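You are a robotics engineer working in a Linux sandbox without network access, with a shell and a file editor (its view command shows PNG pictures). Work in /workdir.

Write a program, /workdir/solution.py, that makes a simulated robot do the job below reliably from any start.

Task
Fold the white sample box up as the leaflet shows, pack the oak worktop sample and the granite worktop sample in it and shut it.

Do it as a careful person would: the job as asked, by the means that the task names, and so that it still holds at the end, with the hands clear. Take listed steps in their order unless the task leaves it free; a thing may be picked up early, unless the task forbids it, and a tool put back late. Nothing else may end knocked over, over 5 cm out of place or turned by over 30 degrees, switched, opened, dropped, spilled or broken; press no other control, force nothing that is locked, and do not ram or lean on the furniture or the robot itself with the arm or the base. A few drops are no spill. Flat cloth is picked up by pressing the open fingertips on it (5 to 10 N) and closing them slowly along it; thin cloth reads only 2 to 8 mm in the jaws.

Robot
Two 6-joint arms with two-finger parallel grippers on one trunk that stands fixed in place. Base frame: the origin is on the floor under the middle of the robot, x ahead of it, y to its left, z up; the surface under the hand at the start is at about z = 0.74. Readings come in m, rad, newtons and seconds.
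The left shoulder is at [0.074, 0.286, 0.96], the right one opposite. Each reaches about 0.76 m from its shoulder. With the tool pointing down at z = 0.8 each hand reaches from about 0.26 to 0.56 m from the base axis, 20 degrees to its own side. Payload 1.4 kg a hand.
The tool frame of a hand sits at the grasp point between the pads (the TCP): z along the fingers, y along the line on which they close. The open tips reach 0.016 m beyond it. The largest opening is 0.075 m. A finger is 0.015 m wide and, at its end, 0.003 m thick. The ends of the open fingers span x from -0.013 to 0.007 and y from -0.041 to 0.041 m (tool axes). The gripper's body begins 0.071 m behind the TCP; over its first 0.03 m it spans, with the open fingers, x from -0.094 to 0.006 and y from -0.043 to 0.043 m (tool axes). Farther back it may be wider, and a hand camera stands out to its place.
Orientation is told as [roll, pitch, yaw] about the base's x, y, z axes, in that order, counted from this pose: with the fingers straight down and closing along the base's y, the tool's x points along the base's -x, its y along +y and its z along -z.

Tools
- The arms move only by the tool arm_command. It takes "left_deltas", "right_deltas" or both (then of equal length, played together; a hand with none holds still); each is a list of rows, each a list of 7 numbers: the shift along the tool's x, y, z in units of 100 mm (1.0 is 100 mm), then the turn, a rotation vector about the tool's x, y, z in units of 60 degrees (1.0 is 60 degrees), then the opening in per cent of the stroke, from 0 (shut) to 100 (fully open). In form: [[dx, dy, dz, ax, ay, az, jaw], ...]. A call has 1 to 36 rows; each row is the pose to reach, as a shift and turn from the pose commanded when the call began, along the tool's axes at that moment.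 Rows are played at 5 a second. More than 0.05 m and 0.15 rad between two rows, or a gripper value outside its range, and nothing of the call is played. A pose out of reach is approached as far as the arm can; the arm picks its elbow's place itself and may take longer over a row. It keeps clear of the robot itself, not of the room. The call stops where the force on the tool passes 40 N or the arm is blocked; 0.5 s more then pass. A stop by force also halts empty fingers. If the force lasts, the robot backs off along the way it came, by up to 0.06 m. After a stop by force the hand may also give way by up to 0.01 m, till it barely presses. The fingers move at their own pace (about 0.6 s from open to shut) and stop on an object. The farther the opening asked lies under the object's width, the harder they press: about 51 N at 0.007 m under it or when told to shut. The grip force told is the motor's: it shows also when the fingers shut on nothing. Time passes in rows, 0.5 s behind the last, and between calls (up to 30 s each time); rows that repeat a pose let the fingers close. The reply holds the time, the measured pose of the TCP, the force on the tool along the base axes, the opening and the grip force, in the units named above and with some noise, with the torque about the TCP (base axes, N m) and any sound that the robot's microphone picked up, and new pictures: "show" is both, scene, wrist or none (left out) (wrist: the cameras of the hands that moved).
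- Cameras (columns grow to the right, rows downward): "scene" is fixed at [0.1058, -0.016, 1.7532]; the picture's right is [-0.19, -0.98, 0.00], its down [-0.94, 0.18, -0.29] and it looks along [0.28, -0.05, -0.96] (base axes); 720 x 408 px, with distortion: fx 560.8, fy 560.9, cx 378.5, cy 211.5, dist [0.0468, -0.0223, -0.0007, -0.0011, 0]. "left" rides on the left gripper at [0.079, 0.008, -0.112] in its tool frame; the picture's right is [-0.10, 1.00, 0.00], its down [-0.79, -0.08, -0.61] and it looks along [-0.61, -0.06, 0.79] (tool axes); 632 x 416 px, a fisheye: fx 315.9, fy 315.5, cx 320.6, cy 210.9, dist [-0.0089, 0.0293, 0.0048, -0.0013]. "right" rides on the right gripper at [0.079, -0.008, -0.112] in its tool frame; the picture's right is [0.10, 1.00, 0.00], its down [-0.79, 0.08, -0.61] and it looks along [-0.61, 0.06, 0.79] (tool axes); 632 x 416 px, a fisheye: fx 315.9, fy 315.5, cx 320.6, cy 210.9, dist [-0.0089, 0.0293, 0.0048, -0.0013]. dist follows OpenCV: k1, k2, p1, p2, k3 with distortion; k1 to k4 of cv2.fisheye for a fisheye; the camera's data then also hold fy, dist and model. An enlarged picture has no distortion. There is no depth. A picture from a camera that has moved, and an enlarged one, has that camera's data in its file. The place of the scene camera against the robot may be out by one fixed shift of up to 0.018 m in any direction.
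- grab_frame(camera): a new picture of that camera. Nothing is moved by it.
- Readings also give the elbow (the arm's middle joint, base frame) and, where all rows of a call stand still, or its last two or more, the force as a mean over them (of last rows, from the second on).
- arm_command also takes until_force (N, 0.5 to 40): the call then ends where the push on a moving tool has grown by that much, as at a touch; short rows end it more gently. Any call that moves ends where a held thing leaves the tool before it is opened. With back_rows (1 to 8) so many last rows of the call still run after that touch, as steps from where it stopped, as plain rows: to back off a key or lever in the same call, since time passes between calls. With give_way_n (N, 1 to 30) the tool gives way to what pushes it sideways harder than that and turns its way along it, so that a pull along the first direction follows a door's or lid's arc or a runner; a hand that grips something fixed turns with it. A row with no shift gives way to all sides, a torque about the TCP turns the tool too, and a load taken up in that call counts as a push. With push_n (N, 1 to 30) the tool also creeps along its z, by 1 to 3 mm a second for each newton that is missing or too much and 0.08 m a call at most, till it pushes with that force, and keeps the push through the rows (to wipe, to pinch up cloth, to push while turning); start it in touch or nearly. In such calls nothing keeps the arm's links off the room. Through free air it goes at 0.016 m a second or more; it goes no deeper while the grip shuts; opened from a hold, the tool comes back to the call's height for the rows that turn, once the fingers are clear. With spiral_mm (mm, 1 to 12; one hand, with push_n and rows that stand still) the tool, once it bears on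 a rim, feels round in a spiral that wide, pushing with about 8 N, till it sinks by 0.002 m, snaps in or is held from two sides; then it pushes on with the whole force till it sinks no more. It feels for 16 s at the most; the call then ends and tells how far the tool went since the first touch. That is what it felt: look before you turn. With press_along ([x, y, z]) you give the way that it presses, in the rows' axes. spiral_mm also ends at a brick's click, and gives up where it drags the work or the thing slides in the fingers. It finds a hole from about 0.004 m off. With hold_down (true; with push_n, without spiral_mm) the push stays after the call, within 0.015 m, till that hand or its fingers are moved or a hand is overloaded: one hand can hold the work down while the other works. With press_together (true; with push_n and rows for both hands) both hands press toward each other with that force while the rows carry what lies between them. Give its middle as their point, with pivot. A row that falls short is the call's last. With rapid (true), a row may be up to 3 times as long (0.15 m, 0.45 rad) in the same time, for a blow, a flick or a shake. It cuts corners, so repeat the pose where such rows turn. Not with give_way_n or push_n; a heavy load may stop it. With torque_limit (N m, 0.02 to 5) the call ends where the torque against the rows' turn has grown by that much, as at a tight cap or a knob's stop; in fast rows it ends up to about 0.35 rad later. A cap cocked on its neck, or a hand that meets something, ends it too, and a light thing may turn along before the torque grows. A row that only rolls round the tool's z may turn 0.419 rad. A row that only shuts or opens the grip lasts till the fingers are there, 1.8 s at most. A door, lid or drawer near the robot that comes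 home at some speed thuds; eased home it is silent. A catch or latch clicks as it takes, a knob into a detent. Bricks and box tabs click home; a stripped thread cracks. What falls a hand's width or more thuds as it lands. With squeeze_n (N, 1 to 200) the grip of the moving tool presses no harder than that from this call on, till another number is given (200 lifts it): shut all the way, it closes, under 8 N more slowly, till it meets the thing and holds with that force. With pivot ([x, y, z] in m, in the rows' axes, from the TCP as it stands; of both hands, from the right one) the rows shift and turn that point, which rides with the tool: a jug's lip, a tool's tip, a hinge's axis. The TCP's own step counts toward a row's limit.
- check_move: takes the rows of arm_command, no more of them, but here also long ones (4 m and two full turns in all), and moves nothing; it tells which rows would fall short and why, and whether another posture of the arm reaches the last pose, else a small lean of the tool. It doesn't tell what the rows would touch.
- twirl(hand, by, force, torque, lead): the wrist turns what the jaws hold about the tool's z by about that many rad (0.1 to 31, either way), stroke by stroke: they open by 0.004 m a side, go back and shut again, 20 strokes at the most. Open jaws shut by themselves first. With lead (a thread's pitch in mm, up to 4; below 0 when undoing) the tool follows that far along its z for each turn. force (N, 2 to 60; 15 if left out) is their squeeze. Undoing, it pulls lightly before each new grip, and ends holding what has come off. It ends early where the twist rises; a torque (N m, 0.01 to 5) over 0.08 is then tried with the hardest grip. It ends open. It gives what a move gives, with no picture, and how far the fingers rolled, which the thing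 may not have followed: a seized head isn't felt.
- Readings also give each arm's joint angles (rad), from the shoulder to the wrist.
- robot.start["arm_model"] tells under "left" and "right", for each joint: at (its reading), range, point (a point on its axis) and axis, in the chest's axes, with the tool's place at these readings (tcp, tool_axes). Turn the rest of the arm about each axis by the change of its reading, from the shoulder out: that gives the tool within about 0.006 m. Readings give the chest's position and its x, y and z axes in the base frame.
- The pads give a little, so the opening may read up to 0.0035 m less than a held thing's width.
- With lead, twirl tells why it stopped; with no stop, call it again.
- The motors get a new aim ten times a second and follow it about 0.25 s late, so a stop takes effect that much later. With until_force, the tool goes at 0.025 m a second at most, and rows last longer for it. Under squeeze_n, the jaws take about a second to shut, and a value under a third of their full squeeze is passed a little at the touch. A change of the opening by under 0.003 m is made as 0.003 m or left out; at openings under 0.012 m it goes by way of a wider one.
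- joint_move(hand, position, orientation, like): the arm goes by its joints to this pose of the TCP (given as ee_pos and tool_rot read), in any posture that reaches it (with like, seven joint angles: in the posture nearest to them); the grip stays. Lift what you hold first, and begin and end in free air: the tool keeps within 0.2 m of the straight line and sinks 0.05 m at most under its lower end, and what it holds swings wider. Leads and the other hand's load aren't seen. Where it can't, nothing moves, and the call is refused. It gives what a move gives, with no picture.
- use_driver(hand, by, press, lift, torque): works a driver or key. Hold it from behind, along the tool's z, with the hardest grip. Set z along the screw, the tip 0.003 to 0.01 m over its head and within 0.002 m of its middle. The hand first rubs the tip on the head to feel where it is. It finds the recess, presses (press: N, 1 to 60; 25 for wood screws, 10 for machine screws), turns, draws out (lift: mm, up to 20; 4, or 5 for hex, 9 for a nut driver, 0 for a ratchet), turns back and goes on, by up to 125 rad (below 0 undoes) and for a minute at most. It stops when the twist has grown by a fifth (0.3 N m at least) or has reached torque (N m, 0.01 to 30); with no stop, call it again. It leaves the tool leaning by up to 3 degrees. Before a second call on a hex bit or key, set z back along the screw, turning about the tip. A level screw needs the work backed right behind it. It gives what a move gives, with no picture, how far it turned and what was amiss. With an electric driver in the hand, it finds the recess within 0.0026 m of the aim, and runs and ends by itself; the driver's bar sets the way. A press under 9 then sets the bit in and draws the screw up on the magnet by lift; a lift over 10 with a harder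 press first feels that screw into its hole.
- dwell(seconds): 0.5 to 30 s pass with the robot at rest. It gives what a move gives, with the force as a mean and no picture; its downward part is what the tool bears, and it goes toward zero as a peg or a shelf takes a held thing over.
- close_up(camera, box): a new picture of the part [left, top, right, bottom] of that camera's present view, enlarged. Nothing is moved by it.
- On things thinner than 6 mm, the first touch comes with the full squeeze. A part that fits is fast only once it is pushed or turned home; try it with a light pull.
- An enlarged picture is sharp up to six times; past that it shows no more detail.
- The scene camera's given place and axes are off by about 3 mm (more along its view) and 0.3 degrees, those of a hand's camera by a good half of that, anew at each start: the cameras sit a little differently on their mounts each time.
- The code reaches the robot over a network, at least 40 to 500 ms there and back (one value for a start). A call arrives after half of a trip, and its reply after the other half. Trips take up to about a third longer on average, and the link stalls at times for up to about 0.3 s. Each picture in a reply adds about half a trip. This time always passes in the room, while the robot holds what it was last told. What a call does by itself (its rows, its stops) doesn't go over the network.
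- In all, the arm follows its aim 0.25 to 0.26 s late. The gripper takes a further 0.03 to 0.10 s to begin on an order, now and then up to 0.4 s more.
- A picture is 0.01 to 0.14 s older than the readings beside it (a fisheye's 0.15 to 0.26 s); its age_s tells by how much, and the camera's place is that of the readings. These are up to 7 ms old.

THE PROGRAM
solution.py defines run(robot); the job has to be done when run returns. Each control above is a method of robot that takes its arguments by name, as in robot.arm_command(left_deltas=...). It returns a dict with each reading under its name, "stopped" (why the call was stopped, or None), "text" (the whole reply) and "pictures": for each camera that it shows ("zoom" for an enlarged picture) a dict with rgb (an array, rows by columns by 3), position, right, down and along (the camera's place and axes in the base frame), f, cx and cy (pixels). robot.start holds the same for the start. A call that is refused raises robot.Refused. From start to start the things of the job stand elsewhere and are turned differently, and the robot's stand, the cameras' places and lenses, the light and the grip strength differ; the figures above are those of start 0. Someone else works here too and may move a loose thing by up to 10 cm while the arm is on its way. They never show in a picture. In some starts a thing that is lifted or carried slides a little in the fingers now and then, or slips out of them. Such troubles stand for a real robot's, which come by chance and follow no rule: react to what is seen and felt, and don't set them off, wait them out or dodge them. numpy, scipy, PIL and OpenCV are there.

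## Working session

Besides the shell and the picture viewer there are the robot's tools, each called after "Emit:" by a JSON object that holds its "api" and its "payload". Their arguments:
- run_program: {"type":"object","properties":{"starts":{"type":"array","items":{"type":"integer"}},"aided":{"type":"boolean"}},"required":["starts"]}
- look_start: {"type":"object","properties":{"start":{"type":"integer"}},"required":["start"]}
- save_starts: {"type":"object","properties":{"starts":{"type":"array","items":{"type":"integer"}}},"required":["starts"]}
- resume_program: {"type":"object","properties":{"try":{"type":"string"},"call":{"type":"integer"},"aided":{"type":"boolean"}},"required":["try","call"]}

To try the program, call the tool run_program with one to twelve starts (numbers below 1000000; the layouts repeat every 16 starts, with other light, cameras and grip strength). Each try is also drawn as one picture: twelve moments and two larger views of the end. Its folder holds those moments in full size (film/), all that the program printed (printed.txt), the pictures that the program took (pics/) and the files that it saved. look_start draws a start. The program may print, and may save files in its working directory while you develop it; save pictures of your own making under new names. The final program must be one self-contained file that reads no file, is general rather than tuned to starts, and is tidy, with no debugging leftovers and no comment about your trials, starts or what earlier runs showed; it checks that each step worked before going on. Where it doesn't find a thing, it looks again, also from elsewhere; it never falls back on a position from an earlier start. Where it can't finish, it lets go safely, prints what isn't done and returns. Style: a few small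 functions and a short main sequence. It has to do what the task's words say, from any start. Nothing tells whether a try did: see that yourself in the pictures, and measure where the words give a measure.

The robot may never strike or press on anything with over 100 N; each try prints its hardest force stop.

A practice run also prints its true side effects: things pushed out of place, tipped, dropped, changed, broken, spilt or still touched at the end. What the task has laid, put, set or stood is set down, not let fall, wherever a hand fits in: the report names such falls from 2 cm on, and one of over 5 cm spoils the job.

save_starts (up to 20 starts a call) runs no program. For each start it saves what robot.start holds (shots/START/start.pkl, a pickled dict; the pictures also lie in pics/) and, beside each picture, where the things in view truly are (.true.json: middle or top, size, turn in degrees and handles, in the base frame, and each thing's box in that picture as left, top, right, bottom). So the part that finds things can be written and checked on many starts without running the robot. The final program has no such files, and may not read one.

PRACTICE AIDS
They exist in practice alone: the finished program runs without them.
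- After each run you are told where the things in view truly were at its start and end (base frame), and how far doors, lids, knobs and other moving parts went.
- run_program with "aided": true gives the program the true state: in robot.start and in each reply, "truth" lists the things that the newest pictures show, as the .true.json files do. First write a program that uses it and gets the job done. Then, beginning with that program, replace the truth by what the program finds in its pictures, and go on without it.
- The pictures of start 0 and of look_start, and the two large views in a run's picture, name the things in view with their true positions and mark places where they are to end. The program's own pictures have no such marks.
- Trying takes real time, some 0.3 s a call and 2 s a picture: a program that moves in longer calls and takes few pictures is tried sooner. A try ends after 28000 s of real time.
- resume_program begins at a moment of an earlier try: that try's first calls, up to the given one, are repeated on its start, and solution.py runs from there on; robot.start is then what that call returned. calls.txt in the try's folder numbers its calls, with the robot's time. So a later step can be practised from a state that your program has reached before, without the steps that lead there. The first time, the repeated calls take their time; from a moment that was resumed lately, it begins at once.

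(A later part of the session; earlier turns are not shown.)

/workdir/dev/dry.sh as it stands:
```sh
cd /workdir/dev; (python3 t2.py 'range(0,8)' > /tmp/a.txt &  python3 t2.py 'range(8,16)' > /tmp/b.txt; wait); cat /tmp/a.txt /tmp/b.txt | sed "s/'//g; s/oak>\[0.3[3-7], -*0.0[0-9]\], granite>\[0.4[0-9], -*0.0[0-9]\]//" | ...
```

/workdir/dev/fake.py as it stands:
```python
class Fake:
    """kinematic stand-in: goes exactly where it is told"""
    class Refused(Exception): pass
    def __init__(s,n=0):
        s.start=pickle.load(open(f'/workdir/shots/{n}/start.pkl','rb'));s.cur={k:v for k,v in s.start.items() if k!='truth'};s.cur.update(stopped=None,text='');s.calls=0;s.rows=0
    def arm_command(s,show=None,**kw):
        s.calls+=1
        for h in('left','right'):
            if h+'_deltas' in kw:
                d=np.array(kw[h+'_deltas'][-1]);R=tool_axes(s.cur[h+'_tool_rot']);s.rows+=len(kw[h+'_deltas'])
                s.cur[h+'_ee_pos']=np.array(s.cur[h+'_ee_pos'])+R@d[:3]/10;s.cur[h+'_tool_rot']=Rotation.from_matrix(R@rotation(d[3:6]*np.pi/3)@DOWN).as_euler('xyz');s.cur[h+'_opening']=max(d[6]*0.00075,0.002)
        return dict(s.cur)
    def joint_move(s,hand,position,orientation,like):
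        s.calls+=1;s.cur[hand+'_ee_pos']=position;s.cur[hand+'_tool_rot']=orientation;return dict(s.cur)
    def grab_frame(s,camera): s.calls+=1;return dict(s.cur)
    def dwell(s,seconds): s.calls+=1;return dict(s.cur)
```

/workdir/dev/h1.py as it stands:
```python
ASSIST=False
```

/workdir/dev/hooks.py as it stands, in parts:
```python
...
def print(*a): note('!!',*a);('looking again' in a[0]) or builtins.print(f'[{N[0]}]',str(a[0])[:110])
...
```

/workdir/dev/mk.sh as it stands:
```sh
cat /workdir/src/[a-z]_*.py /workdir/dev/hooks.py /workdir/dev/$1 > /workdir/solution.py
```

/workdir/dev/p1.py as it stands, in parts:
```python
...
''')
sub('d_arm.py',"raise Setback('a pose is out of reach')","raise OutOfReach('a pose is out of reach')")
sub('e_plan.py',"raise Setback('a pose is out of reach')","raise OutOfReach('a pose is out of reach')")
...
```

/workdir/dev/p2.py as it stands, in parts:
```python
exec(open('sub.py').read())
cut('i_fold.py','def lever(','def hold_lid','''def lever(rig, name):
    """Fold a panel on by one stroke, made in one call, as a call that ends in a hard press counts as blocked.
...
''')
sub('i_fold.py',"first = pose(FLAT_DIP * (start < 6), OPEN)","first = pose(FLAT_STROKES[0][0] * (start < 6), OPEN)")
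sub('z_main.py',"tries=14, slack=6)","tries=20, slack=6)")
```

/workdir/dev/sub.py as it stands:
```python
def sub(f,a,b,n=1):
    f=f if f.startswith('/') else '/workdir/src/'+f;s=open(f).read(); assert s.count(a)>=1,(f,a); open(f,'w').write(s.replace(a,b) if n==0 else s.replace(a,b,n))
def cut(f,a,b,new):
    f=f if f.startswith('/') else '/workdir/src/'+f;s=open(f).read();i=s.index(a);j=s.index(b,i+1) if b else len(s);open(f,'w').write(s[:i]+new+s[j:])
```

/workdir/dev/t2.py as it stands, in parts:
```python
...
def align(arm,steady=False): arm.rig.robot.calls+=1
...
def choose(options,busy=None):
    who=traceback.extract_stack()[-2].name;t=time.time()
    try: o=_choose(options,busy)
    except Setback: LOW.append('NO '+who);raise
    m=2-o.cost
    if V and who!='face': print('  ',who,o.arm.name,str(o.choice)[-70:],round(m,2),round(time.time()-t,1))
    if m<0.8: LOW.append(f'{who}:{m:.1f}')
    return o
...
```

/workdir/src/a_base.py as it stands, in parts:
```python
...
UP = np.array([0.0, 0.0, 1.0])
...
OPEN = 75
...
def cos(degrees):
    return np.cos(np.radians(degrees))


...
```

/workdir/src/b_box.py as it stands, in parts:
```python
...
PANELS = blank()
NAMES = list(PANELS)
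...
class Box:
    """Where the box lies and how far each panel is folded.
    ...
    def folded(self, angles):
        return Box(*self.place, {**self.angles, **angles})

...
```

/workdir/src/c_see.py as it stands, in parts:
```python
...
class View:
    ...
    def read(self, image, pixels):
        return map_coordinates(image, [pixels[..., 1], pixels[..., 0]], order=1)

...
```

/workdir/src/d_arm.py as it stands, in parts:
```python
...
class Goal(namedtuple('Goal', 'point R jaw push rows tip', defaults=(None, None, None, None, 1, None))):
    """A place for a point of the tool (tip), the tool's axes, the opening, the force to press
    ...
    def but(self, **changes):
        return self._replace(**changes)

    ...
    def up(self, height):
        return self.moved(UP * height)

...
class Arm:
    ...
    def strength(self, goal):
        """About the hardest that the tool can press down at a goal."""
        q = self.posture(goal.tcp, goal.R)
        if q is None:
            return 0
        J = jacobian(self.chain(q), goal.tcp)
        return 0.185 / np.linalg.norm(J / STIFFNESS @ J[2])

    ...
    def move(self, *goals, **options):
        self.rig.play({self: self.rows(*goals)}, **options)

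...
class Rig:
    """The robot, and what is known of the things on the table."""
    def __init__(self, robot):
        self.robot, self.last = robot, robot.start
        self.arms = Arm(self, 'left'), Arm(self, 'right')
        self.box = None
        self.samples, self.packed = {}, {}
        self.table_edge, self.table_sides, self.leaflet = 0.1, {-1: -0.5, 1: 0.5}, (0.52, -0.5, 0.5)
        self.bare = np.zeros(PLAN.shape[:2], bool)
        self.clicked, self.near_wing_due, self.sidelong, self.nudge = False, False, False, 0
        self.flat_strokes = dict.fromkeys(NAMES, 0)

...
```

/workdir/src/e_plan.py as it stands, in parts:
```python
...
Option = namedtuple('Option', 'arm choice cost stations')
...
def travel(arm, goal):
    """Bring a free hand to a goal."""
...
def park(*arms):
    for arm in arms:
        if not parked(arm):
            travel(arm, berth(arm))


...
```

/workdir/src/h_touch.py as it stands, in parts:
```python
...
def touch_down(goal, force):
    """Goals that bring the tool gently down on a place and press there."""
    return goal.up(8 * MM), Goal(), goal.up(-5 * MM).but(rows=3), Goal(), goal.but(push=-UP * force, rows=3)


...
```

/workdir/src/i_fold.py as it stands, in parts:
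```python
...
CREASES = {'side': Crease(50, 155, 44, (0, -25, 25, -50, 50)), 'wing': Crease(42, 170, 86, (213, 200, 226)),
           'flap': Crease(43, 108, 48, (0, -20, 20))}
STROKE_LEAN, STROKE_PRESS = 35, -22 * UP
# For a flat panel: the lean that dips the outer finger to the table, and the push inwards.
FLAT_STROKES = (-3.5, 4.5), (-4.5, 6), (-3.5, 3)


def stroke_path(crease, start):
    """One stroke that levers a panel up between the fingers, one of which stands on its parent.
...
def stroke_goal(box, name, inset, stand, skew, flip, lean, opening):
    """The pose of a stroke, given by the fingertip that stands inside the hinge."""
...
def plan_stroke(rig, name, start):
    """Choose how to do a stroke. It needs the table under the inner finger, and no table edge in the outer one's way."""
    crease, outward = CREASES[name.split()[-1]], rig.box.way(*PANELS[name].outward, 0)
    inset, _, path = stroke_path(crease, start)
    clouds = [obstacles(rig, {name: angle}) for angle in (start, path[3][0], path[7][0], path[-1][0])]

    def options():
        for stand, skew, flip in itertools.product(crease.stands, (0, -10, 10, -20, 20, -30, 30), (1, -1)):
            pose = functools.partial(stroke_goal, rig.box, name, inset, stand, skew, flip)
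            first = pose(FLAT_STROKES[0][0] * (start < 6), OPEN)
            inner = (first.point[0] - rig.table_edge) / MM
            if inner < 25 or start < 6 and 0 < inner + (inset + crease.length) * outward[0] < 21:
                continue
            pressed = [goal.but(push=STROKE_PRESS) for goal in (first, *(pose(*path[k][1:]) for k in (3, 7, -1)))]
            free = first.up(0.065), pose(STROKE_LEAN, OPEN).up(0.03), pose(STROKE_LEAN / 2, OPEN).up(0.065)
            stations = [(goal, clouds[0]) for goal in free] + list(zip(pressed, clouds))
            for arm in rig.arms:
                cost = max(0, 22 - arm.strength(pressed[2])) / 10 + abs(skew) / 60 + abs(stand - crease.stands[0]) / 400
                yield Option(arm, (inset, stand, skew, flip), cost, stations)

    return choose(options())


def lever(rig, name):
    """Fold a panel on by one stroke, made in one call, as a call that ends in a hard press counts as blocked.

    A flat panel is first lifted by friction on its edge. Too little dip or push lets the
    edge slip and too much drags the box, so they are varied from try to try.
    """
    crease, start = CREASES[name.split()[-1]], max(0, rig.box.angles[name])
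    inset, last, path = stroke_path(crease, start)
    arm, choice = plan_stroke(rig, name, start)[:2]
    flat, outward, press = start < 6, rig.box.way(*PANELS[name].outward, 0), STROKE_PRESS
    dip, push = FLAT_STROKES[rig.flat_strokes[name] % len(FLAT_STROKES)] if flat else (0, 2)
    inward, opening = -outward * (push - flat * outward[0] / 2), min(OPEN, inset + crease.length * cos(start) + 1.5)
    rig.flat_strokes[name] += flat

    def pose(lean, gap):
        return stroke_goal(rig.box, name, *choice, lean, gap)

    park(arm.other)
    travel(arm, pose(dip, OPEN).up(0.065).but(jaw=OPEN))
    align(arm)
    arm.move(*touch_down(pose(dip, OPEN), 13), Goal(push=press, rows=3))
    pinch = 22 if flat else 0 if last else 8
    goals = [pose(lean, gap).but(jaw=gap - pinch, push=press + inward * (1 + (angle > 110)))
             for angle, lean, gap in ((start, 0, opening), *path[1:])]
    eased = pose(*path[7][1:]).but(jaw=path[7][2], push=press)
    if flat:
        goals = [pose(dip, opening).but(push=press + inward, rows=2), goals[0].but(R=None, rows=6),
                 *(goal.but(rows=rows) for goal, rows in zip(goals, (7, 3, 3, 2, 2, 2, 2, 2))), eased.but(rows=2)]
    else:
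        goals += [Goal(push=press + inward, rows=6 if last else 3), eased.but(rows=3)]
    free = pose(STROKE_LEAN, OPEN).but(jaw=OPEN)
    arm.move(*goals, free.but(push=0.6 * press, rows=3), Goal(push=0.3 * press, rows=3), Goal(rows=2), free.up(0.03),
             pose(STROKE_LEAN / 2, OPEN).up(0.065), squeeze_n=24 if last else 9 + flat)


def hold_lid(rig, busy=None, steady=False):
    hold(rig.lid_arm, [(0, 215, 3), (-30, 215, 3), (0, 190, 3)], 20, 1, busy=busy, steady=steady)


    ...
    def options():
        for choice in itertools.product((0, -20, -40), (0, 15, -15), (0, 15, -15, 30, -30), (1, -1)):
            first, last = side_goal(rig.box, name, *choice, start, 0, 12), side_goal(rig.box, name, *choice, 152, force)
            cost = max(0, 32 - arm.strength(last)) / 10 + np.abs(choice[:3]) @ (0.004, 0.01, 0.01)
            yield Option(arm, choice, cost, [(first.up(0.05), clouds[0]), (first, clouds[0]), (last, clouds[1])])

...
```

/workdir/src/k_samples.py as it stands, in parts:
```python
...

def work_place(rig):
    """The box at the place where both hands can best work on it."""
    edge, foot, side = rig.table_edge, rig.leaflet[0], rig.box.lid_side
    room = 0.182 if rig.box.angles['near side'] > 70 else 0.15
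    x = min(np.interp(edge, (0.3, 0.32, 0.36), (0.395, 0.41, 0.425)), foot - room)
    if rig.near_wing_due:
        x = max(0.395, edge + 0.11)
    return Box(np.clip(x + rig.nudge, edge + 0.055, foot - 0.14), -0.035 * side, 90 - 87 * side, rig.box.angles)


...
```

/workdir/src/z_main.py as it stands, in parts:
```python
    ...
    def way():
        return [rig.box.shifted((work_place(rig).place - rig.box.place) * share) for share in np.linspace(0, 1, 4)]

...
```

```bash
cd /workdir/dev; cat t2.py | head -70
```

```text
exec(open('v0.py').read());exec(open('fake.py').read())
from geo import truth
import traceback
EDGE=[.21,.36,.32,.27,.16,.22,.26,.27,.26,.3,.25,.3,.21,.21,.3,.21];FOOT=[.55,.735,.68,.62,.555,.57,.61,.63,.585,.67,.655,.68,.56,.54,.68,.67]
SIDE=[.55,.71,.72,.55,.64,.5,.55,.59,.61,.55,.55,.62,.56,.6,.7,.55]
V=len(sys.argv)>2;NEXT={};LOW=[]
def align(arm,steady=False): arm.rig.robot.calls+=1
def inspect(rig,ranges,*expected):
    rig.box=NEXT.pop('box',rig.box).folded(NEXT.pop('ang',expected[-1 if 'lid' in ranges and 'flap' in ranges else 0] if expected else {}));shapes=[rig.box]
    chosen = np.isin(SURFACE_PANEL, [NAMES.index(name) for name in ranges or ['floor']])
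    spot = (2 * shapes[-1].surface()[chosen].mean(0) + rig.box.centre) / 3
    arm = min(rig.arms, key=lambda arm: parked(arm) - 0.1 * arm.side * np.sign(spot[1]))
    park(arm.other);face(arm,spot,0.32);arm.other.look()
def spot_sample(*a): return 0,0
def sight_samples(rig,view,names):
    for n in names: rig.samples[n]=TS[n].copy()
    return names
_lever=lever
def lever(rig,name):
    _lever(rig,name);a=rig.box.angles[name];NEXT['ang']={name:min(0.6*(stroke_path(CREASES[name.split()[-1]],a)[2][-1][0]-12),78 if 'side' in name else 92) if a>5 else 20}
_slide=slide_box
def slide_box(rig): _slide(rig);NEXT['box']=work_place(rig)
_carry=carry_sample
def carry_sample(rig,name,spots):
    _carry(rig,name,spots);TS[name]=rig.samples[name].copy();LOW.append(f'{name}>{TS[name][:2].round(2).tolist()}')
    if name=='oak': rig.robot.w=0
_lock=drive_tabs
def drive_tabs(arm,flip): arm.rig.clicked=True;_lock(arm,flip)
_drag=drag_sample
def drag_sample(rig,name): _drag(rig,name);TS[name][:2]=rig.arms[int(TS[name][1]<0)].pose(TIP)[0][:2];LOW.append(f'drag{TS[name].round(2)}')
_db=drag_blank
def drag_blank(rig):
    NEXT['box']=rig.box.shifted([np.sign(work_place(rig).place[0]-rig.box.place[0])*.03,0,0]);LOW.append('dragblank');_db(rig)
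_choose=choose
def choose(options,busy=None):
    who=traceback.extract_stack()[-2].name;t=time.time()
    try: o=_choose(options,busy)
    except Setback: LOW.append('NO '+who);raise
    m=2-o.cost
    if V and who!='face': print('  ',who,o.arm.name,str(o.choice)[-70:],round(m,2),round(time.time()-t,1))
    if m<0.8: LOW.append(f'{who}:{m:.1f}')
    return o
_op=Arm.opening
Arm.opening=lambda s:51 if traceback.extract_stack()[-2].name=='carry_sample' else _op(s)
def let_go(rig):
    if sys.exc_info()[1] and not isinstance(sys.exc_info()[1],NoWay): raise
def hold_front(arm,busy): hold(arm, [(0, -74, 52)], 10, -1, (50,), busy, spins=(90, 270))
for n in eval(sys.argv[1]):
    t=time.time();rig=Rig(Fake(n));C,yaw,T=truth(n);LOW.clear()
    rig.box=Box(*C[:2],(np.degrees(yaw)+90)%360-90);rig.table_edge=EDGE[n];rig.leaflet=(FOOT[n],C[1]-.25,C[1]+.25);rig.table_sides={-1:{1:-.624,2:-.596,14:-.624}.get(n,-.69),1:SIDE[n]};rig.bare[:]=(PLAN[...,0]>EDGE[n])
    TS={k:np.r_[T[k+' worktop sample']['centre'][:2],T[k+' worktop sample']['yaw']] for k in('oak','granite')}
    try: park(*rig.arms);find_samples(rig,('oak','granite'));fold_box(rig);pack_samples(rig);shut_box(rig);park(*rig.arms);r='ok'
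    except (Unfinished,Setback) as e: r=str(e)+' '+str([f.name for f in traceback.extract_tb(sys.exc_info()[2])][-7:])
    print(n,r,LOW,rig.robot.calls,rig.robot.rows,round(time.time()-t),flush=True)
```

```bash
cd /workdir/dev; cat > /tmp/e1.py <<'EOF'
exec(open('sub.py').read())
sub('i_fold.py',"""STROKE_LEAN, STROKE_PRESS = 35, -22 * UP
# For a flat panel: the lean that dips the outer finger to the table, and the push inwards.
FLAT_STROKES = (-3.5, 4.5), (-4.5, 6), (-3.5, 3)
""","""STROKE_LEAN, STROKE_PRESS = 35, -22 * UP
# For a flat panel: the lean that dips the outer finger to the table, and pushes inwards to try in turn.
FLAT_DIP, FLAT_PUSHES = -3.5, (4, 5.5, 3)
""")
sub('i_fold.py',"first = pose(FLAT_STROKES[0][0] * (start < 6), OPEN)","first = pose(FLAT_DIP * (start < 6), OPEN)")
cut('i_fold.py',"            for arm in rig.arms:\n                cost = max(0, 22 - arm.strength","    return choose(options())",
"""            cost = abs(skew) / 60 + abs(stand - crease.stands[0]) / 400
            cost += (start < 6) * sum(0.2 * (flip == old[3]) + 0.1 * (stand == old[1]) for old in rig.flat_strokes[name])
            for arm in rig.arms:
                weakness = max(0, 22 - arm.strength(pressed[2])) / 10
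                yield Option(arm, (inset, stand, skew, flip), cost + weakness, stations)

""")
cut('i_fold.py',"def lever(rig, name):","def hold_lid",'''def lever(rig, name):
    """Fold a panel on by one stroke.

    A flat panel is first lifted by friction on its edge. Too little push lets the edge
    slip and too much drags the box, so the push and the stance are varied from try to try.
    """
    crease, start = CREASES[name.split()[-1]], max(0, rig.box.angles[name])
    inset, last, path = stroke_path(crease, start)
    arm, choice = plan_stroke(rig, name, start)[:2]
    flat, outward = start < 6, rig.box.way(*PANELS[name].outward, 0)
    press, inward, pinch = STROKE_PRESS, -2 * outward, 0 if last else 8
    opening = min(OPEN, inset + crease.length * cos(start) + 1.5)

    def pose(lean, gap):
        return stroke_goal(rig.box, name, *choice, lean, gap)

    if flat:
        inward, pinch = -outward * (FLAT_PUSHES[len(rig.flat_strokes[name]) % 3] - outward[0]), 22
        rig.flat_strokes[name].append(choice)
    park(arm.other)
    travel(arm, pose(FLAT_DIP * flat, OPEN).up(0.065).but(jaw=OPEN))
    align(arm)
    arm.move(*touch_down(pose(FLAT_DIP * flat, OPEN), 13), Goal(push=press if not flat else -20 * UP, rows=3))
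    goals = [pose(lean, gap).but(jaw=gap - pinch, push=press + inward * (1 + (angle > 110)))
             for angle, lean, gap in ((start, 0, opening), *path[1:])]
    if flat:
        arm.move(pose(FLAT_DIP, opening).but(push=press + inward, rows=2), goals[0].but(R=None, rows=6),
                 goals[0].but(rows=8), Goal(push=-20 * UP), squeeze_n=10)
        goals = [goal.but(rows=rows) for goal, rows in zip(goals, (1, 4, 4, 4, 2, 2, 2, 2))]
    free = pose(STROKE_LEAN, OPEN).but(jaw=OPEN)
    arm.move(*goals, Goal(push=press + inward, rows=6 if last else 3 - flat),
             pose(*path[7][1:]).but(jaw=path[7][2], push=press, rows=3 - flat), free.but(push=0.6 * press, rows=4),
             Goal(push=0.3 * press, rows=2), Goal(rows=2), free.up(0.03), pose(STROKE_LEAN / 2, OPEN).up(0.065),
             squeeze_n=24 if last else 11 if flat else 9)


''')
sub('d_arm.py',"self.flat_strokes = dict.fromkeys(NAMES, 0)","self.flat_strokes = {name: [] for name in NAMES}")
EOF
python3 /tmp/e1.py
cat > /tmp/t9.py <<'EOF'
exec(open('v0.py').read());exec(open('fake.py').read())
for edge,x in ((.3,.395),(.3,.37),(.3,.355),(.36,.425),(.36,.415),(.32,.41),(.32,.385),(.32,.375)):
    rig=Rig(Fake(1));rig.box=Box(x,-.035,3,dict.fromkeys(NAMES,0)).folded({'near side':88});rig.table_edge=edge;rig.leaflet=(.7,-.25,.25);rig.table_sides={-1:-.62,1:.7}
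    out=[]
    for k in range(5):
        o=plan_stroke(rig,'far side',0);rig.flat_strokes['far side'].append(o.choice);out.append((o.arm.name[0],*o.choice[1:],round(2-o.cost,2)))
    print(edge,x,out)
EOF
python3 /tmp/t9.py; python3 -c "
exec(open('v0.py').read())
print(stroke_path(CREASES['side'],0));print(stroke_path(CREASES['wing'],0))"
```

```text
0.3 0.395 [('r', -50, 20, 1, np.float64(1.46)), ('r', -50, 20, -1, np.float64(1.34)), ('r', -25, 20, 1, np.float64(1.2)), ('l', 25, -30, -1, np.float64(1.08)), ('r', 0, 30, 1, np.float64(0.95))]
0.3 0.37 [('r', -50, 0, 1, np.float64(1.64)), ('l', 50, -20, -1, np.float64(1.48)), ('r', -25, 10, 1, np.float64(1.43)), ('l', 25, -20, -1, np.float64(1.27)), ('r', 0, 20, 1, np.float64(1.19))]
0.3 0.355 [('r', -50, 0, 1, np.float64(1.8)), ('l', 50, -10, -1, np.float64(1.56)), ('r', 0, 10, 1, np.float64(1.51)), ('l', 25, -20, -1, np.float64(1.34)), ('r', -25, 0, 1, np.float64(1.31))]
0.36 0.425 [('r', -50, 20, -1, np.float64(1.45)), ('r', -25, 30, -1, np.float64(1.17)), ('r', -50, 20, -1, np.float64(0.95)), ('r', -50, 30, 1, np.float64(0.76)), ('r', -25, 30, -1, np.float64(0.67))]
0.36 0.415 [('r', -50, 20, -1, np.float64(1.48)), ('r', -50, 20, -1, np.float64(1.18)), ('r', -25, 30, 1, np.float64(1.11)), ('r', -50, 20, -1, np.float64(0.88)), ('r', -25, 30, 1, np.float64(0.81))]
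0.32 0.41 [('r', -50, 20, -1, np.float64(1.48)), ('r', -25, 30, 1, np.float64(1.23)), ('r', -50, 20, -1, np.float64(1.18)), ('r', -25, 30, 1, np.float64(0.93)), ('r', -50, 20, -1, np.float64(0.88))]
0.32 0.385 [('r', -25, 20, 1, np.float64(1.52)), ('l', 50, -20, -1, np.float64(1.41)), ('r', -50, 10, 1, np.float64(1.31)), ('l', 50, -20, -1, np.float64(1.11)), ('r', 0, 20, 1, np.float64(1.05))]
0.32 0.375 [('r', -50, 10, 1, np.float64(1.63)), ('l', 50, -20, -1, np.float64(1.48)), ('r', 0, 20, 1, np.float64(1.39)), ('l', 50, -20, -1, np.float64(1.18)), ('r', -25, 10, 1, np.float64(1.14))]
(np.float64(16.0), np.False_, [(np.float64(1.719131320877811), np.float64(0.0), np.float64(67.47749493522059)), (np.float64(8.318698761104667), np.float64(5.0), np.float64(67.35526402666318)), (np.float64(14.908654339682823), np.float64(10.0), np.float64(67.07354319213748)), (np.float64(21.4780226737988), np.float64(15.0), np.float64(66.63557345554388)), (np.float64(28.01581573095993), np.float64(20.0), np.float64(66.04656263997812)), (np.float64(34.51105157018451), np.float64(25.0), np.float64(65.31361198109042)), (np.float64(40.95278419889112), np.float64(30.0), np.float64(64.44561097641173)), (np.float64(47.330147953736464), np.float64(35.0), np.float64(63.453100040191494)), (np.float64(47.330147953736464), np.float64(35.0), np.float64(63.453100040191494))])
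(np.float64(24.0), np.False_, [(np.float64(2.046713097672579), np.float64(0.0), np.float64(67.47320573889967)), (np.float64(9.905787662025343), np.float64(5.0), np.float64(67.25481259277822)), (np.float64(17.755255393441196), np.float64(10.0), np.float64(66.75123408713371)), (np.float64(25.58015461517025), np.float64(15.0), np.float64(65.96817803760322)), (np.float64(33.3650437140534), np.float64(20.0), np.float64(64.9151405562311)), (np.float64(41.09378508648891), np.float64(25.0), np.float64(63.60537450775554)), (np.float64(48.749340847018836), np.float64(30.0), np.float64(62.055830441515084)), (np.float64(56.313592522809145), np.float64(35.0), np.float64(60.28706014341131)), (np.float64(56.313592522809145), np.float64(35.0), np.float64(60.28706014341131))])
```

```bash
cd /workdir/dev; cat > /tmp/e2.py <<'EOF'
exec(open('sub.py').read())
import glob
f=[g for g in glob.glob('/workdir/src/*.py') if 'def work_place' in open(g).read()][0]
sub(f,"""    if rig.near_wing_due:
""","""    if rig.box.angles['far side'] < 70 < rig.box.angles['near side']:
        x = min(x, 0.37)
    if rig.near_wing_due:
""")
sub('i_fold.py',"Goal(push=press if not flat else -20 * UP, rows=3))","Goal(push=SAFE_PRESS if flat else press, rows=3))")
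sub('i_fold.py',"goals[0].but(rows=8), Goal(push=-20 * UP), squeeze_n=10)","goals[0].but(rows=8), Goal(push=SAFE_PRESS), squeeze_n=10)")
sub('i_fold.py',"STROKE_LEAN, STROKE_PRESS = 35, -22 * UP\n","STROKE_LEAN, STROKE_PRESS = 35, -22 * UP\nSAFE_PRESS = -20 * UP       # a call that ends in a harder press counts as blocked\n")
EOF
python3 /tmp/e2.py; sh dry.sh; sh mk.sh h1.py; cat s.sh
```

```text
0 ok [oak>[0.41, 0.38], fold_ear:0.7, oak>[0.33, -0.03], granite>[0.4, -0.03]] 359 4265 13
1 ok [plan_stroke:0.8, granite>[0.45, -0.44], fold_ear:0.7, oak>[0.38, -0.03], granite>[0.45, -0.03]] 344 4004 12
2 ok [oak>[0.41, 0.48], granite>[0.45, -0.44], fold_ear:0.7, ] 361 4180 13
3 ok [oak>[0.41, 0.38], fold_ear:0.7, ] 338 4060 12
4 ok [plan_stroke:0.8, granite>[0.41, -0.46], fold_ear:0.7, oak>[0.33, -0.03], granite>[0.4, -0.03]] 354 4172 13
5 ok [oak>[0.41, 0.38], fold_ear:0.7, ] 337 4073 12
6 ok [oak>[0.41, 0.38], fold_ear:0.7, ] 339 4052 12
7 ok [oak>[0.41, 0.38], granite>[0.41, -0.44], fold_ear:0.7, ] 349 4193 13
8 ok [plan_stroke:0.1, fold_ear:0.7, ] 334 4052 11
9 ok [NO plan_stroke, oak>[0.41, 0.38], fold_ear:0.7, ] 352 4235 12
10 ok [NO plan_stroke, oak>[0.41, 0.38], fold_ear:0.7, NO plan_stroke, ] 357 4185 13
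11 ok [oak>[0.41, 0.38], fold_ear:0.7, ] 356 4194 13
12 ok [oak>[0.41, 0.44], fold_ear:0.7, oak>[0.41, 0.03], granite>[0.34, 0.03]] 349 4137 12
13 ok [NO plan_stroke, granite>[0.45, -0.44], fold_ear:0.7, oak>[0.32, -0.03], granite>[0.39, -0.03]] 357 4268 14
14 ok [granite>[0.41, -0.44], fold_ear:0.7, ] 351 4110 12
15 ok [granite>[0.41, -0.44], fold_ear:0.7, NO plan_carry, drag[ 0.6  0.2 90. ], plan_carry:0.2, ] 342 4067 13
cd /workdir/runs; for r in $1_start*; do echo "== $r" $(grep -o "see .*" $r/dbg.txt | grep -o " \(ns\|fs\|nw\|fw\|flap\|back\)=[-0-9]*/[-0-9]*" | sed 's/=[-0-9]*\//=/' | awk -F= '{if($1==p)printf ",%s",$2;else printf " %s",$0;p=$1}'); grep "!!\|real\|thud" $r/dbg.txt | sed 's/; looking again//; s/; the commanded pose.*//; s/(the readings are.*//; s/(hand on some.*//; s/stopped in row/row/; s/the force on the tool passed its limit at//' | cut -c1-110 | awk '{k=$0;sub(/^\[[0-9]*\]/,"",k);if(k!=p)print;p=k}' | tail -${2:-10}; done
```

Emit:
{"api": "run_program", "payload": {"starts": [49,46,41,54,50,51,55,42,43,44,45,47], "aided": true}}

```text
start 49: the program ran to its end; ended at 1702 s after 491 calls; force stops 0; side effects: none; picture: runs/160_start49/film.png
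truly, at the start (base frame, m): white sample box middle [0.524, 0.003, 0.741], turned 29.0 degrees; oak worktop sample middle [0.46, 0.45, 0.75], turned 71.0 degrees; white sample box inside top [0.523, 0.004, 0.743], turned 29.0 degrees; granite worktop sample middle [0.559, -0.318, 0.75], turned 174.0 degrees; white sample box left lid wing middle [0.339, 0.13, 0.741], turned to 0.0 degrees (shut 90.0, open 0.0); white sample box lid flap middle [0.385, 0.256, 0.741], turned to 0.0 degrees (shut 90.0, open 0.0); white sample box lid middle [0.429, 0.176, 0.741], turned to -0.0 degrees (shut 90.0, open 0.0); white sample box left back ear middle [0.378, 0.038, 0.741], turned to 0.0 degrees (shut 90.0, open 0.0); white sample box back wall middle [0.475, 0.092, 0.741], turned to -0.0 degrees (shut 90.0, open 0.0); white sample box left side middle [0.427, -0.051, 0.741], turned to 0.0 degrees (shut 90.0, open 0.0); white sample box right lid wing middle [0.516, 0.227, 0.741], turned to 0.0 degrees (shut 90.0, open 0.0); white sample box left front ear middle [0.476, -0.141, 0.741], turned to -0.0 degrees (shut 90.0, open 0.0); white sample box right back ear middle [0.573, 0.144, 0.741], turned to 0.0 degrees (shut 90.0, open 0.0); white sample box front wall middle [0.573, -0.086, 0.741], turned to -0.0 degrees (shut 90.0, open 0.0); white sample box wall top middle [0.586, -0.11, 0.741], turned to -0.0 degrees (shut 90.0, open 0.0); white sample box inner wall middle [0.599, -0.134, 0.741], turned to -0.0 degrees (shut 90.0, open 0.0)
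truly, at the end (base frame, m): white sample box inside top [0.427, -0.043, 0.743], turned 3.0 degrees; white sample box wall top middle [0.43, -0.118, 0.79], turned to 91.7 degrees (shut 90.0, open 0.0); white sample box front wall middle [0.43, -0.121, 0.766], turned to 89.4 degrees (shut 90.0, open 0.0); white sample box inner wall middle [0.43, -0.114, 0.766], turned to 87.5 degrees (shut 90.0, open 0.0); white sample box left side middle [0.34, -0.048, 0.766], turned to 89.7 degrees (shut 90.0, open 0.0); white sample box left lid wing middle [0.345, -0.043, 0.768], turned to 91.2 degrees (shut 90.0, open 0.0); white sample box lid middle [0.427, -0.037, 0.787], turned to 95.1 degrees (shut 90.0, open 0.0); white sample box back wall middle [0.423, 0.033, 0.766], turned to 87.6 degrees (shut 90.0, open 0.0); white sample box right side middle [0.513, -0.041, 0.766], turned to 89.7 degrees (shut 90.0, open 0.0)
truly, parts that move: white sample box left lid wing turns from 90 (shut) to 0 (open) degrees: 0 at the start, 0 to 92.6 on the way, 91.2 at the end; white sample box lid flap turns from 90 (shut) to 0 (open) degrees: 0 at the start, 0 to 129.5 on the way, 84.6 at the end; white sample box lid turns from 90 (shut) to 0 (open) degrees: -0 at the start, -0.7 to 95.1 on the way, 95.1 at the end; white sample box left back ear turns from 90 (shut) to 0 (open) degrees: 0 at the start, -20.5 to 159.5 on the way, 89.4 at the end; white sample box back wall turns from 90 (shut) to 0 (open) degrees: -0 at the start, -0.9 to 90.5 on the way, 87.6 at the end; white sample box left side turns from 90 (shut) to 0 (open) degrees: 0 at the start, 0 to 142.2 on the way, 89.7 at the end; white sample box right lid wing turns from 90 (shut) to 0 (open) degrees: 0 at the start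, 0 to 90.5 on the way, 88.2 at the end; white sample box left front ear turns from 90 (shut) to 0 (open) degrees: -0 at the start, -20.3 to 160.3 on the way, 89.6 at the end
[490] done

start 46: the program ran to its end; ended at 1563 s after 496 calls; force stops 1, the hardest at 40 N; side effects: none; picture: runs/160_start46/film.png
truly, at the start (base frame, m): white sample box middle [0.458, 0.014, 0.741], turned 32.0 degrees; oak worktop sample middle [0.394, 0.396, 0.75], turned 167.0 degrees; white sample box inside top [0.457, 0.016, 0.743], turned 32.0 degrees; granite worktop sample middle [0.455, -0.303, 0.75], turned -41.0 degrees; white sample box left lid wing middle [0.267, 0.132, 0.741], turned to 0.0 degrees (shut 90.0, open 0.0); white sample box lid middle [0.354, 0.182, 0.741], turned to -0.0 degrees (shut 90.0, open 0.0); white sample box left back ear middle [0.31, 0.042, 0.741], turned to 0.0 degrees (shut 90.0, open 0.0); white sample box back wall middle [0.404, 0.1, 0.741], turned to -0.0 degrees (shut 90.0, open 0.0); white sample box lid flap middle [0.306, 0.26, 0.741], turned to 0.0 degrees (shut 90.0, open 0.0); white sample box left side middle [0.363, -0.044, 0.741], turned to 0.0 degrees (shut 90.0, open 0.0); white sample box right lid wing middle [0.438, 0.238, 0.741], turned to 0.0 degrees (shut 90.0, open 0.0); white sample box right back ear middle [0.499, 0.158, 0.741], turned to 0.0 degrees (shut 90.0, open 0.0); white sample box left front ear middle [0.417, -0.131, 0.741], turned to -0.0 degrees (shut 90.0, open 0.0); white sample box right side middle [0.552, 0.073, 0.741], turned to -0.0 degrees (shut 90.0, open 0.0); white sample box front wall middle [0.511, -0.072, 0.741], turned to -0.0 degrees (shut 90.0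, open 0.0); white sample box wall top middle [0.525, -0.096, 0.741], turned to -0.0 degrees (shut 90.0, open 0.0)
truly, at the end (base frame, m): white sample box inside top [0.399, -0.025, 0.743], turned 4.0 degrees; white sample box wall top middle [0.404, -0.1, 0.791], turned to 90.4 degrees (shut 90.0, open 0.0); white sample box front wall middle [0.404, -0.103, 0.766], turned to 89.4 degrees (shut 90.0, open 0.0); white sample box inner wall middle [0.404, -0.096, 0.766], turned to 88.7 degrees (shut 90.0, open 0.0); white sample box left side middle [0.312, -0.033, 0.766], turned to 89.7 degrees (shut 90.0, open 0.0); white sample box left lid wing middle [0.317, -0.028, 0.768], turned to 90.5 degrees (shut 90.0, open 0.0); white sample box back wall middle [0.394, 0.051, 0.766], turned to 87.6 degrees (shut 90.0, open 0.0); white sample box lid middle [0.398, -0.02, 0.787], turned to 95.0 degrees (shut 90.0, open 0.0); white sample box right side middle [0.485, -0.021, 0.766], turned to 89.7 degrees (shut 90.0, open 0.0)
truly, parts that move: white sample box left lid wing turns from 90 (shut) to 0 (open) degrees: 0 at the start, 0 to 92.2 on the way, 90.5 at the end; white sample box lid turns from 90 (shut) to 0 (open) degrees: -0 at the start, -0.8 to 95.1 on the way, 95 at the end; white sample box left back ear turns from 90 (shut) to 0 (open) degrees: 0 at the start, -22.7 to 160.1 on the way, 89.5 at the end; white sample box back wall turns from 90 (shut) to 0 (open) degrees: -0 at the start, -1 to 90.5 on the way, 87.6 at the end; white sample box lid flap turns from 90 (shut) to 0 (open) degrees: 0 at the start, 0 to 127.9 on the way, 84.6 at the end; white sample box left side turns from 90 (shut) to 0 (open) degrees: 0 at the start, 0 to 142.8 on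 the way, 89.7 at the end; white sample box right lid wing turns from 90 (shut) to 0 (open) degrees: 0 at the start, 0 to 90.2 on the way, 89.7 at the end; white sample box right back ear turns from 90 (shut) to 0 (open) degrees: 0 at the start, -14.2 to 159.7 on the way, 89.5 at the end
[495] done

start 41: the program ran to its end; ended at 1754 s after 534 calls; force stops 1, the hardest at 40 N; side effects: none; picture: runs/160_start41/film.png
truly, at the start (base frame, m): white sample box middle [0.452, -0.148, 0.741], turned -2.0 degrees; oak worktop sample middle [0.483, 0.27, 0.75], turned 48.0 degrees; white sample box inside top [0.452, -0.147, 0.743], turned -2.0 degrees; granite worktop sample middle [0.45, -0.548, 0.75], turned -160.0 degrees; white sample box left front ear middle [0.338, -0.248, 0.741], turned to -0.0 degrees (shut 90.0, open 0.0); white sample box left side middle [0.341, -0.145, 0.741], turned to 0.0 degrees (shut 90.0, open 0.0); white sample box wall top middle [0.448, -0.277, 0.741], turned to -0.0 degrees (shut 90.0, open 0.0); white sample box inner wall middle [0.448, -0.305, 0.741], turned to 0.0 degrees (shut 90.0, open 0.0); white sample box front wall middle [0.449, -0.25, 0.741], turned to -0.0 degrees (shut 90.0, open 0.0); white sample box left back ear middle [0.344, -0.045, 0.741], turned to 0.0 degrees (shut 90.0, open 0.0); white sample box right front ear middle [0.56, -0.254, 0.741], turned to -0.0 degrees (shut 90.0, open 0.0); white sample box back wall middle [0.455, -0.047, 0.741], turned to -0.0 degrees (shut 90.0, open 0.0); white sample box right side middle [0.563, -0.151, 0.741], turned to 0.0 degrees (shut 90.0, open 0.0); white sample box lid flap middle [0.46, 0.14, 0.741], turned to 0.0 degrees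 (shut 90.0, open 0.0); white sample box left lid wing middle [0.357, 0.055, 0.741], turned to 0.0 degrees (shut 90.0, open 0.0); short pine block middle [0.6, 0.68, 0.91], turned -5.0 degrees
truly, at the end (base frame, m): white sample box inside top [0.4, -0.028, 0.743], turned 6.0 degrees; white sample box wall top middle [0.407, -0.103, 0.79], turned to 91.2 degrees (shut 90.0, open 0.0); white sample box front wall middle [0.407, -0.106, 0.766], turned to 89.4 degrees (shut 90.0, open 0.0); white sample box inner wall middle [0.406, -0.099, 0.766], turned to 88.0 degrees (shut 90.0, open 0.0); white sample box lid flap middle [0.406, -0.095, 0.764], turned to 84.6 degrees (shut 90.0, open 0.0); white sample box left side middle [0.314, -0.038, 0.766], turned to 89.7 degrees (shut 90.0, open 0.0); white sample box left lid wing middle [0.318, -0.033, 0.768], turned to 90.7 degrees (shut 90.0, open 0.0); white sample box back wall middle [0.392, 0.048, 0.766], turned to 87.6 degrees (shut 90.0, open 0.0); white sample box lid middle [0.399, -0.023, 0.787], turned to 95.0 degrees (shut 90.0, open 0.0); white sample box right side middle [0.486, -0.021, 0.766], turned to 89.7 degrees (shut 90.0, open 0.0)
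truly, parts that move: white sample box left front ear turns from 90 (shut) to 0 (open) degrees: -0 at the start, -21.8 to 160.2 on the way, 89.6 at the end; white sample box left side turns from 90 (shut) to 0 (open) degrees: 0 at the start, 0 to 142.3 on the way, 89.7 at the end; white sample box wall top turns from 90 (shut) to 0 (open) degrees: -0 at the start, -0 to 99.3 on the way, 91.2 at the end; white sample box inner wall turns from 90 (shut) to 0 (open) degrees: 0 at the start, 0 to 104.3 on the way, 88 at the end; white sample box front wall turns from 90 (shut) to 0 (open) degrees: -0 at the start, -0 to 90.6 on the way, 89.4 at the end; white sample box left back ear turns from 90 (shut) to 0 (open) degrees: 0 at the start, -22 to 161.1 on the way, 89.4 at the end; white sample box right front ear turns from 90 (shut) to 0 (open) degrees: -0 at the start, -16.3 to 153.6 on the way, 89.6 at the end; white sample box back wall turns from 90 (shut) to 0 (open) degrees: -0 at the start, -2.2 to 90.5 on the way, 87.6 at the end
[533] done

start 54: the program ran to its end; ended at 1748 s after 532 calls; force stops 0; side effects: none; picture: runs/160_start54/film.png
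truly, at the start (base frame, m): white sample box middle [0.435, -0.169, 0.741], turned -9.0 degrees; oak worktop sample middle [0.495, 0.31, 0.75], turned -86.0 degrees; white sample box inside top [0.435, -0.167, 0.743], turned -9.0 degrees; granite worktop sample middle [0.557, -0.493, 0.75], turned 20.0 degrees; short pine block middle [0.55, 0.68, 0.91], turned -5.0 degrees; white sample box inner wall middle [0.409, -0.323, 0.741], turned to 0.0 degrees (shut 90.0, open 0.0); white sample box lid flap middle [0.481, 0.116, 0.741], turned to 0.0 degrees (shut 90.0, open 0.0); white sample box left front ear middle [0.309, -0.252, 0.741], turned to -0.0 degrees (shut 90.0, open 0.0); white sample box wall top middle [0.414, -0.296, 0.741], turned to -0.0 degrees (shut 90.0, open 0.0); white sample box left lid wing middle [0.367, 0.045, 0.741], turned to 0.0 degrees (shut 90.0, open 0.0); white sample box front wall middle [0.418, -0.269, 0.741], turned to -0.0 degrees (shut 90.0, open 0.0)
truly, at the end (base frame, m): white sample box wall top middle [0.405, -0.116, 0.791], turned to 90.3 degrees (shut 90.0, open 0.0); white sample box front wall middle [0.405, -0.12, 0.766], turned to 89.4 degrees (shut 90.0, open 0.0); white sample box inner wall middle [0.404, -0.112, 0.766], turned to 88.9 degrees (shut 90.0, open 0.0); white sample box left side middle [0.312, -0.051, 0.766], turned to 89.7 degrees (shut 90.0, open 0.0); white sample box lid middle [0.398, -0.036, 0.787], turned to 95.1 degrees (shut 90.0, open 0.0); white sample box back wall middle [0.392, 0.034, 0.766], turned to 87.6 degrees (shut 90.0, open 0.0); short pine block middle [0.55, 0.68, 0.91], turned -5.0 degrees; white sample box right side middle [0.485, -0.035, 0.766], turned to 89.7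 degrees (shut 90.0, open 0.0)
truly, parts that move: white sample box inner wall turns from 90 (shut) to 0 (open) degrees: 0 at the start, 0 to 111.7 on the way, 88.9 at the end; white sample box lid flap turns from 90 (shut) to 0 (open) degrees: 0 at the start, 0 to 123.4 on the way, 84.6 at the end; white sample box left front ear turns from 90 (shut) to 0 (open) degrees: -0 at the start, -32.5 to 160.8 on the way, 89.6 at the end; white sample box wall top turns from 90 (shut) to 0 (open) degrees: -0 at the start, -0 to 98.2 on the way, 90.3 at the end; white sample box left lid wing turns from 90 (shut) to 0 (open) degrees: 0 at the start, 0 to 92.6 on the way, 89.5 at the end; white sample box front wall turns from 90 (shut) to 0 (open) degrees: -0 at the start, -0 to 90.6 on the way, 89.4 at the end; white sample box left side turns from 90 (shut) to 0 (open) degrees: 0 at the start, 0 to 144.5 on the way, 89.7 at the end; white sample box right front ear turns from 90 (shut) to 0 (open) degrees: -0 at the start, -17.6 to 159.2 on the way, 89.6 at the end
[531] done

start 50: the program ran to its end; ended at 1862 s after 545 calls; force stops 0; side effects: none; picture: runs/160_start50/film.png
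truly, at the start (base frame, m): white sample box middle [0.482, 0.075, 0.741], turned 16.0 degrees; oak worktop sample middle [0.487, 0.423, 0.75], turned 6.0 degrees; white sample box inside top [0.482, 0.077, 0.743], turned 16.0 degrees; granite worktop sample middle [0.509, -0.257, 0.75], turned 95.0 degrees; white sample box lid flap middle [0.4, 0.352, 0.741], turned to 0.0 degrees (shut 90.0, open 0.0); white sample box left lid wing middle [0.329, 0.239, 0.741], turned to 0.0 degrees (shut 90.0, open 0.0); white sample box lid middle [0.426, 0.265, 0.741], turned to 0.0 degrees (shut 90.0, open 0.0); white sample box right lid wing middle [0.522, 0.296, 0.741], turned to 0.0 degrees (shut 90.0, open 0.0); short pine block middle [0.6, 0.83, 0.91], turned -5.0 degrees
truly, at the end (base frame, m): white sample box inside top [0.398, -0.058, 0.743], turned 1.0 degrees; white sample box wall top middle [0.399, -0.133, 0.79], turned to 92.8 degrees (shut 90.0, open 0.0); white sample box front wall middle [0.399, -0.136, 0.766], turned to 89.5 degrees (shut 90.0, open 0.0); white sample box inner wall middle [0.399, -0.13, 0.766], turned to 87.7 degrees (shut 90.0, open 0.0); white sample box lid flap middle [0.399, -0.125, 0.764], turned to 83.0 degrees (shut 90.0, open 0.0); white sample box left side middle [0.311, -0.061, 0.766], turned to 89.7 degrees (shut 90.0, open 0.0); white sample box left lid wing middle [0.315, -0.056, 0.768], turned to 88.9 degrees (shut 90.0, open 0.0); white sample box lid middle [0.398, -0.053, 0.787], turned to 95.1 degrees (shut 90.0, open 0.0); white sample box back wall middle [0.396, 0.018, 0.766], turned to 87.6 degrees (shut 90.0, open 0.0); white sample box right side middle [0.484, -0.058, 0.766], turned to 89.7 degrees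 (shut 90.0, open 0.0)
truly, parts that move: white sample box lid flap turns from 90 (shut) to 0 (open) degrees: 0 at the start, -0.5 to 95.8 on the way, 83 at the end; white sample box left lid wing turns from 90 (shut) to 0 (open) degrees: 0 at the start, 0 to 91.6 on the way, 88.9 at the end; white sample box lid turns from 90 (shut) to 0 (open) degrees: 0 at the start, -0.4 to 95.2 on the way, 95.1 at the end; white sample box right lid wing turns from 90 (shut) to 0 (open) degrees: 0 at the start, 0 to 89.7 on the way, 87.9 at the end; white sample box left back ear turns from 90 (shut) to 0 (open) degrees: 0 at the start, -28.2 to 161.5 on the way, 89.4 at the end; white sample box back wall turns from 90 (shut) to 0 (open) degrees: -0 at the start, -1.6 to 90.5 on the way, 87.6 at the end; white sample box right back ear turns from 90 (shut) to 0 (open) degrees: 0 at the start, -17.5 to 159.4 on the way, 89.4 at the end; white sample box left side turns from 90 (shut) to 0 (open) degrees: 0 at the start, 0 to 143.3 on the way, 89.7 at the end
[544] done

start 51: the program ran to its end; ended at 1812 s after 496 calls; force stops 0; side effects: none; picture: runs/160_start51/film.png
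truly, at the start (base frame, m): white sample box middle [0.449, -0.16, 0.741], turned -8.0 degrees; oak worktop sample middle [0.5, 0.295, 0.75], turned 128.0 degrees; white sample box inside top [0.45, -0.159, 0.743], turned -8.0 degrees; granite worktop sample middle [0.479, -0.438, 0.75], turned 162.0 degrees; white sample box left front ear middle [0.325, -0.245, 0.741], turned to -0.0 degrees (shut 90.0, open 0.0); white sample box left side middle [0.339, -0.144, 0.741], turned to 0.0 degrees (shut 90.0, open 0.0); white sample box wall top middle [0.431, -0.288, 0.741], turned to -0.0 degrees (shut 90.0, open 0.0); white sample box front wall middle [0.435, -0.26, 0.741], turned to -0.0 degrees (shut 90.0, open 0.0); white sample box inner wall middle [0.426, -0.315, 0.741], turned to 0.0 degrees (shut 90.0, open 0.0); white sample box left back ear middle [0.354, -0.044, 0.741], turned to 0.0 degrees (shut 90.0, open 0.0); short pine block middle [0.55, 0.68, 0.91], turned -5.0 degrees; white sample box right front ear middle [0.544, -0.278, 0.741], turned to -0.0 degrees (shut 90.0, open 0.0); white sample box back wall middle [0.464, -0.06, 0.741], turned to -0.0 degrees (shut 90.0, open 0.0); white sample box right side middle [0.559, -0.177, 0.741], turned to 0.0 degrees (shut 90.0, open 0.0); white sample box lid flap middle [0.492, 0.125, 0.741], turned to 0.0 degrees (shut 90.0, open 0.0); white sample box left lid wing middle [0.379, 0.053, 0.741], turned to 0.0 degrees (shut 90.0, open 0.0)
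truly, at the end (base frame, m): white sample box inside top [0.398, -0.03, 0.743], turned 3.0 degrees; white sample box wall top middle [0.403, -0.105, 0.791], turned to 90.2 degrees (shut 90.0, open 0.0); white sample box front wall middle [0.403, -0.109, 0.766], turned to 89.4 degrees (shut 90.0, open 0.0); white sample box inner wall middle [0.402, -0.101, 0.766], turned to 89.0 degrees (shut 90.0, open 0.0); white sample box lid flap middle [0.402, -0.097, 0.764], turned to 84.6 degrees (shut 90.0, open 0.0); white sample box left side middle [0.312, -0.037, 0.766], turned to 89.7 degrees (shut 90.0, open 0.0); white sample box left lid wing middle [0.316, -0.032, 0.768], turned to 88.4 degrees (shut 90.0, open 0.0); white sample box back wall middle [0.394, 0.046, 0.766], turned to 87.6 degrees (shut 90.0, open 0.0); white sample box lid middle [0.398, -0.025, 0.787], turned to 95.0 degrees (shut 90.0, open 0.0); short pine block middle [0.55, 0.68, 0.91], turned -5.0 degrees; white sample box right side middle [0.485, -0.027, 0.766], turned to 89.7 degrees (shut 90.0, open 0.0)
truly, parts that move: white sample box left front ear turns from 90 (shut) to 0 (open) degrees: -0 at the start, -19.5 to 160.3 on the way, 89.6 at the end; white sample box left side turns from 90 (shut) to 0 (open) degrees: 0 at the start, 0 to 142.1 on the way, 89.7 at the end; white sample box wall top turns from 90 (shut) to 0 (open) degrees: -0 at the start, -0 to 97.8 on the way, 90.2 at the end; white sample box front wall turns from 90 (shut) to 0 (open) degrees: -0 at the start, -0 to 90.6 on the way, 89.4 at the end; white sample box inner wall turns from 90 (shut) to 0 (open) degrees: 0 at the start, 0 to 109.4 on the way, 89 at the end; white sample box left back ear turns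 from 90 (shut) to 0 (open) degrees: 0 at the start, -19.8 to 160.6 on the way, 89.5 at the end; white sample box right front ear turns from 90 (shut) to 0 (open) degrees: -0 at the start, -9.5 to 157.8 on the way, 89.6 at the end; white sample box back wall turns from 90 (shut) to 0 (open) degrees: -0 at the start, -1.8 to 90.5 on the way, 87.6 at the end
[495] done

start 55: the program ran to its end; ended at 1999 s after 561 calls; force stops 2, the hardest at 40 N; side effects: none; picture: runs/160_start55/film.png
truly, at the start (base frame, m): white sample box middle [0.421, -0.129, 0.741], turned 17.0 degrees; oak worktop sample middle [0.48, 0.339, 0.75], turned 66.0 degrees; white sample box inside top [0.42, -0.128, 0.743], turned 17.0 degrees; granite worktop sample middle [0.406, -0.371, 0.75], turned 137.0 degrees; white sample box left front ear middle [0.345, -0.26, 0.741], turned to -0.0 degrees (shut 90.0, open 0.0); white sample box left side middle [0.314, -0.162, 0.741], turned to 0.0 degrees (shut 90.0, open 0.0); white sample box front wall middle [0.45, -0.226, 0.741], turned to -0.0 degrees (shut 90.0, open 0.0); white sample box wall top middle [0.459, -0.253, 0.741], turned to -0.0 degrees (shut 90.0, open 0.0); white sample box inner wall middle [0.467, -0.279, 0.741], turned to 0.0 degrees (shut 90.0, open 0.0); white sample box left back ear middle [0.285, -0.065, 0.741], turned to 0.0 degrees (shut 90.0, open 0.0); white sample box back wall middle [0.391, -0.032, 0.741], turned to -0.0 degrees (shut 90.0, open 0.0); white sample box right front ear middle [0.557, -0.195, 0.741], turned to -0.0 degrees (shut 90.0, open 0.0); white sample box right side middle [0.527, -0.097, 0.741], turned to 0.0 degrees (shut 90.0, open 0.0);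 white sample box left lid wing middle [0.266, 0.033, 0.741], turned to 0.0 degrees (shut 90.0, open 0.0); white sample box right back ear middle [0.497, 0.0, 0.741], turned to 0.0 degrees (shut 90.0, open 0.0); white sample box lid middle [0.363, 0.059, 0.741], turned to 0.0 degrees (shut 90.0, open 0.0)
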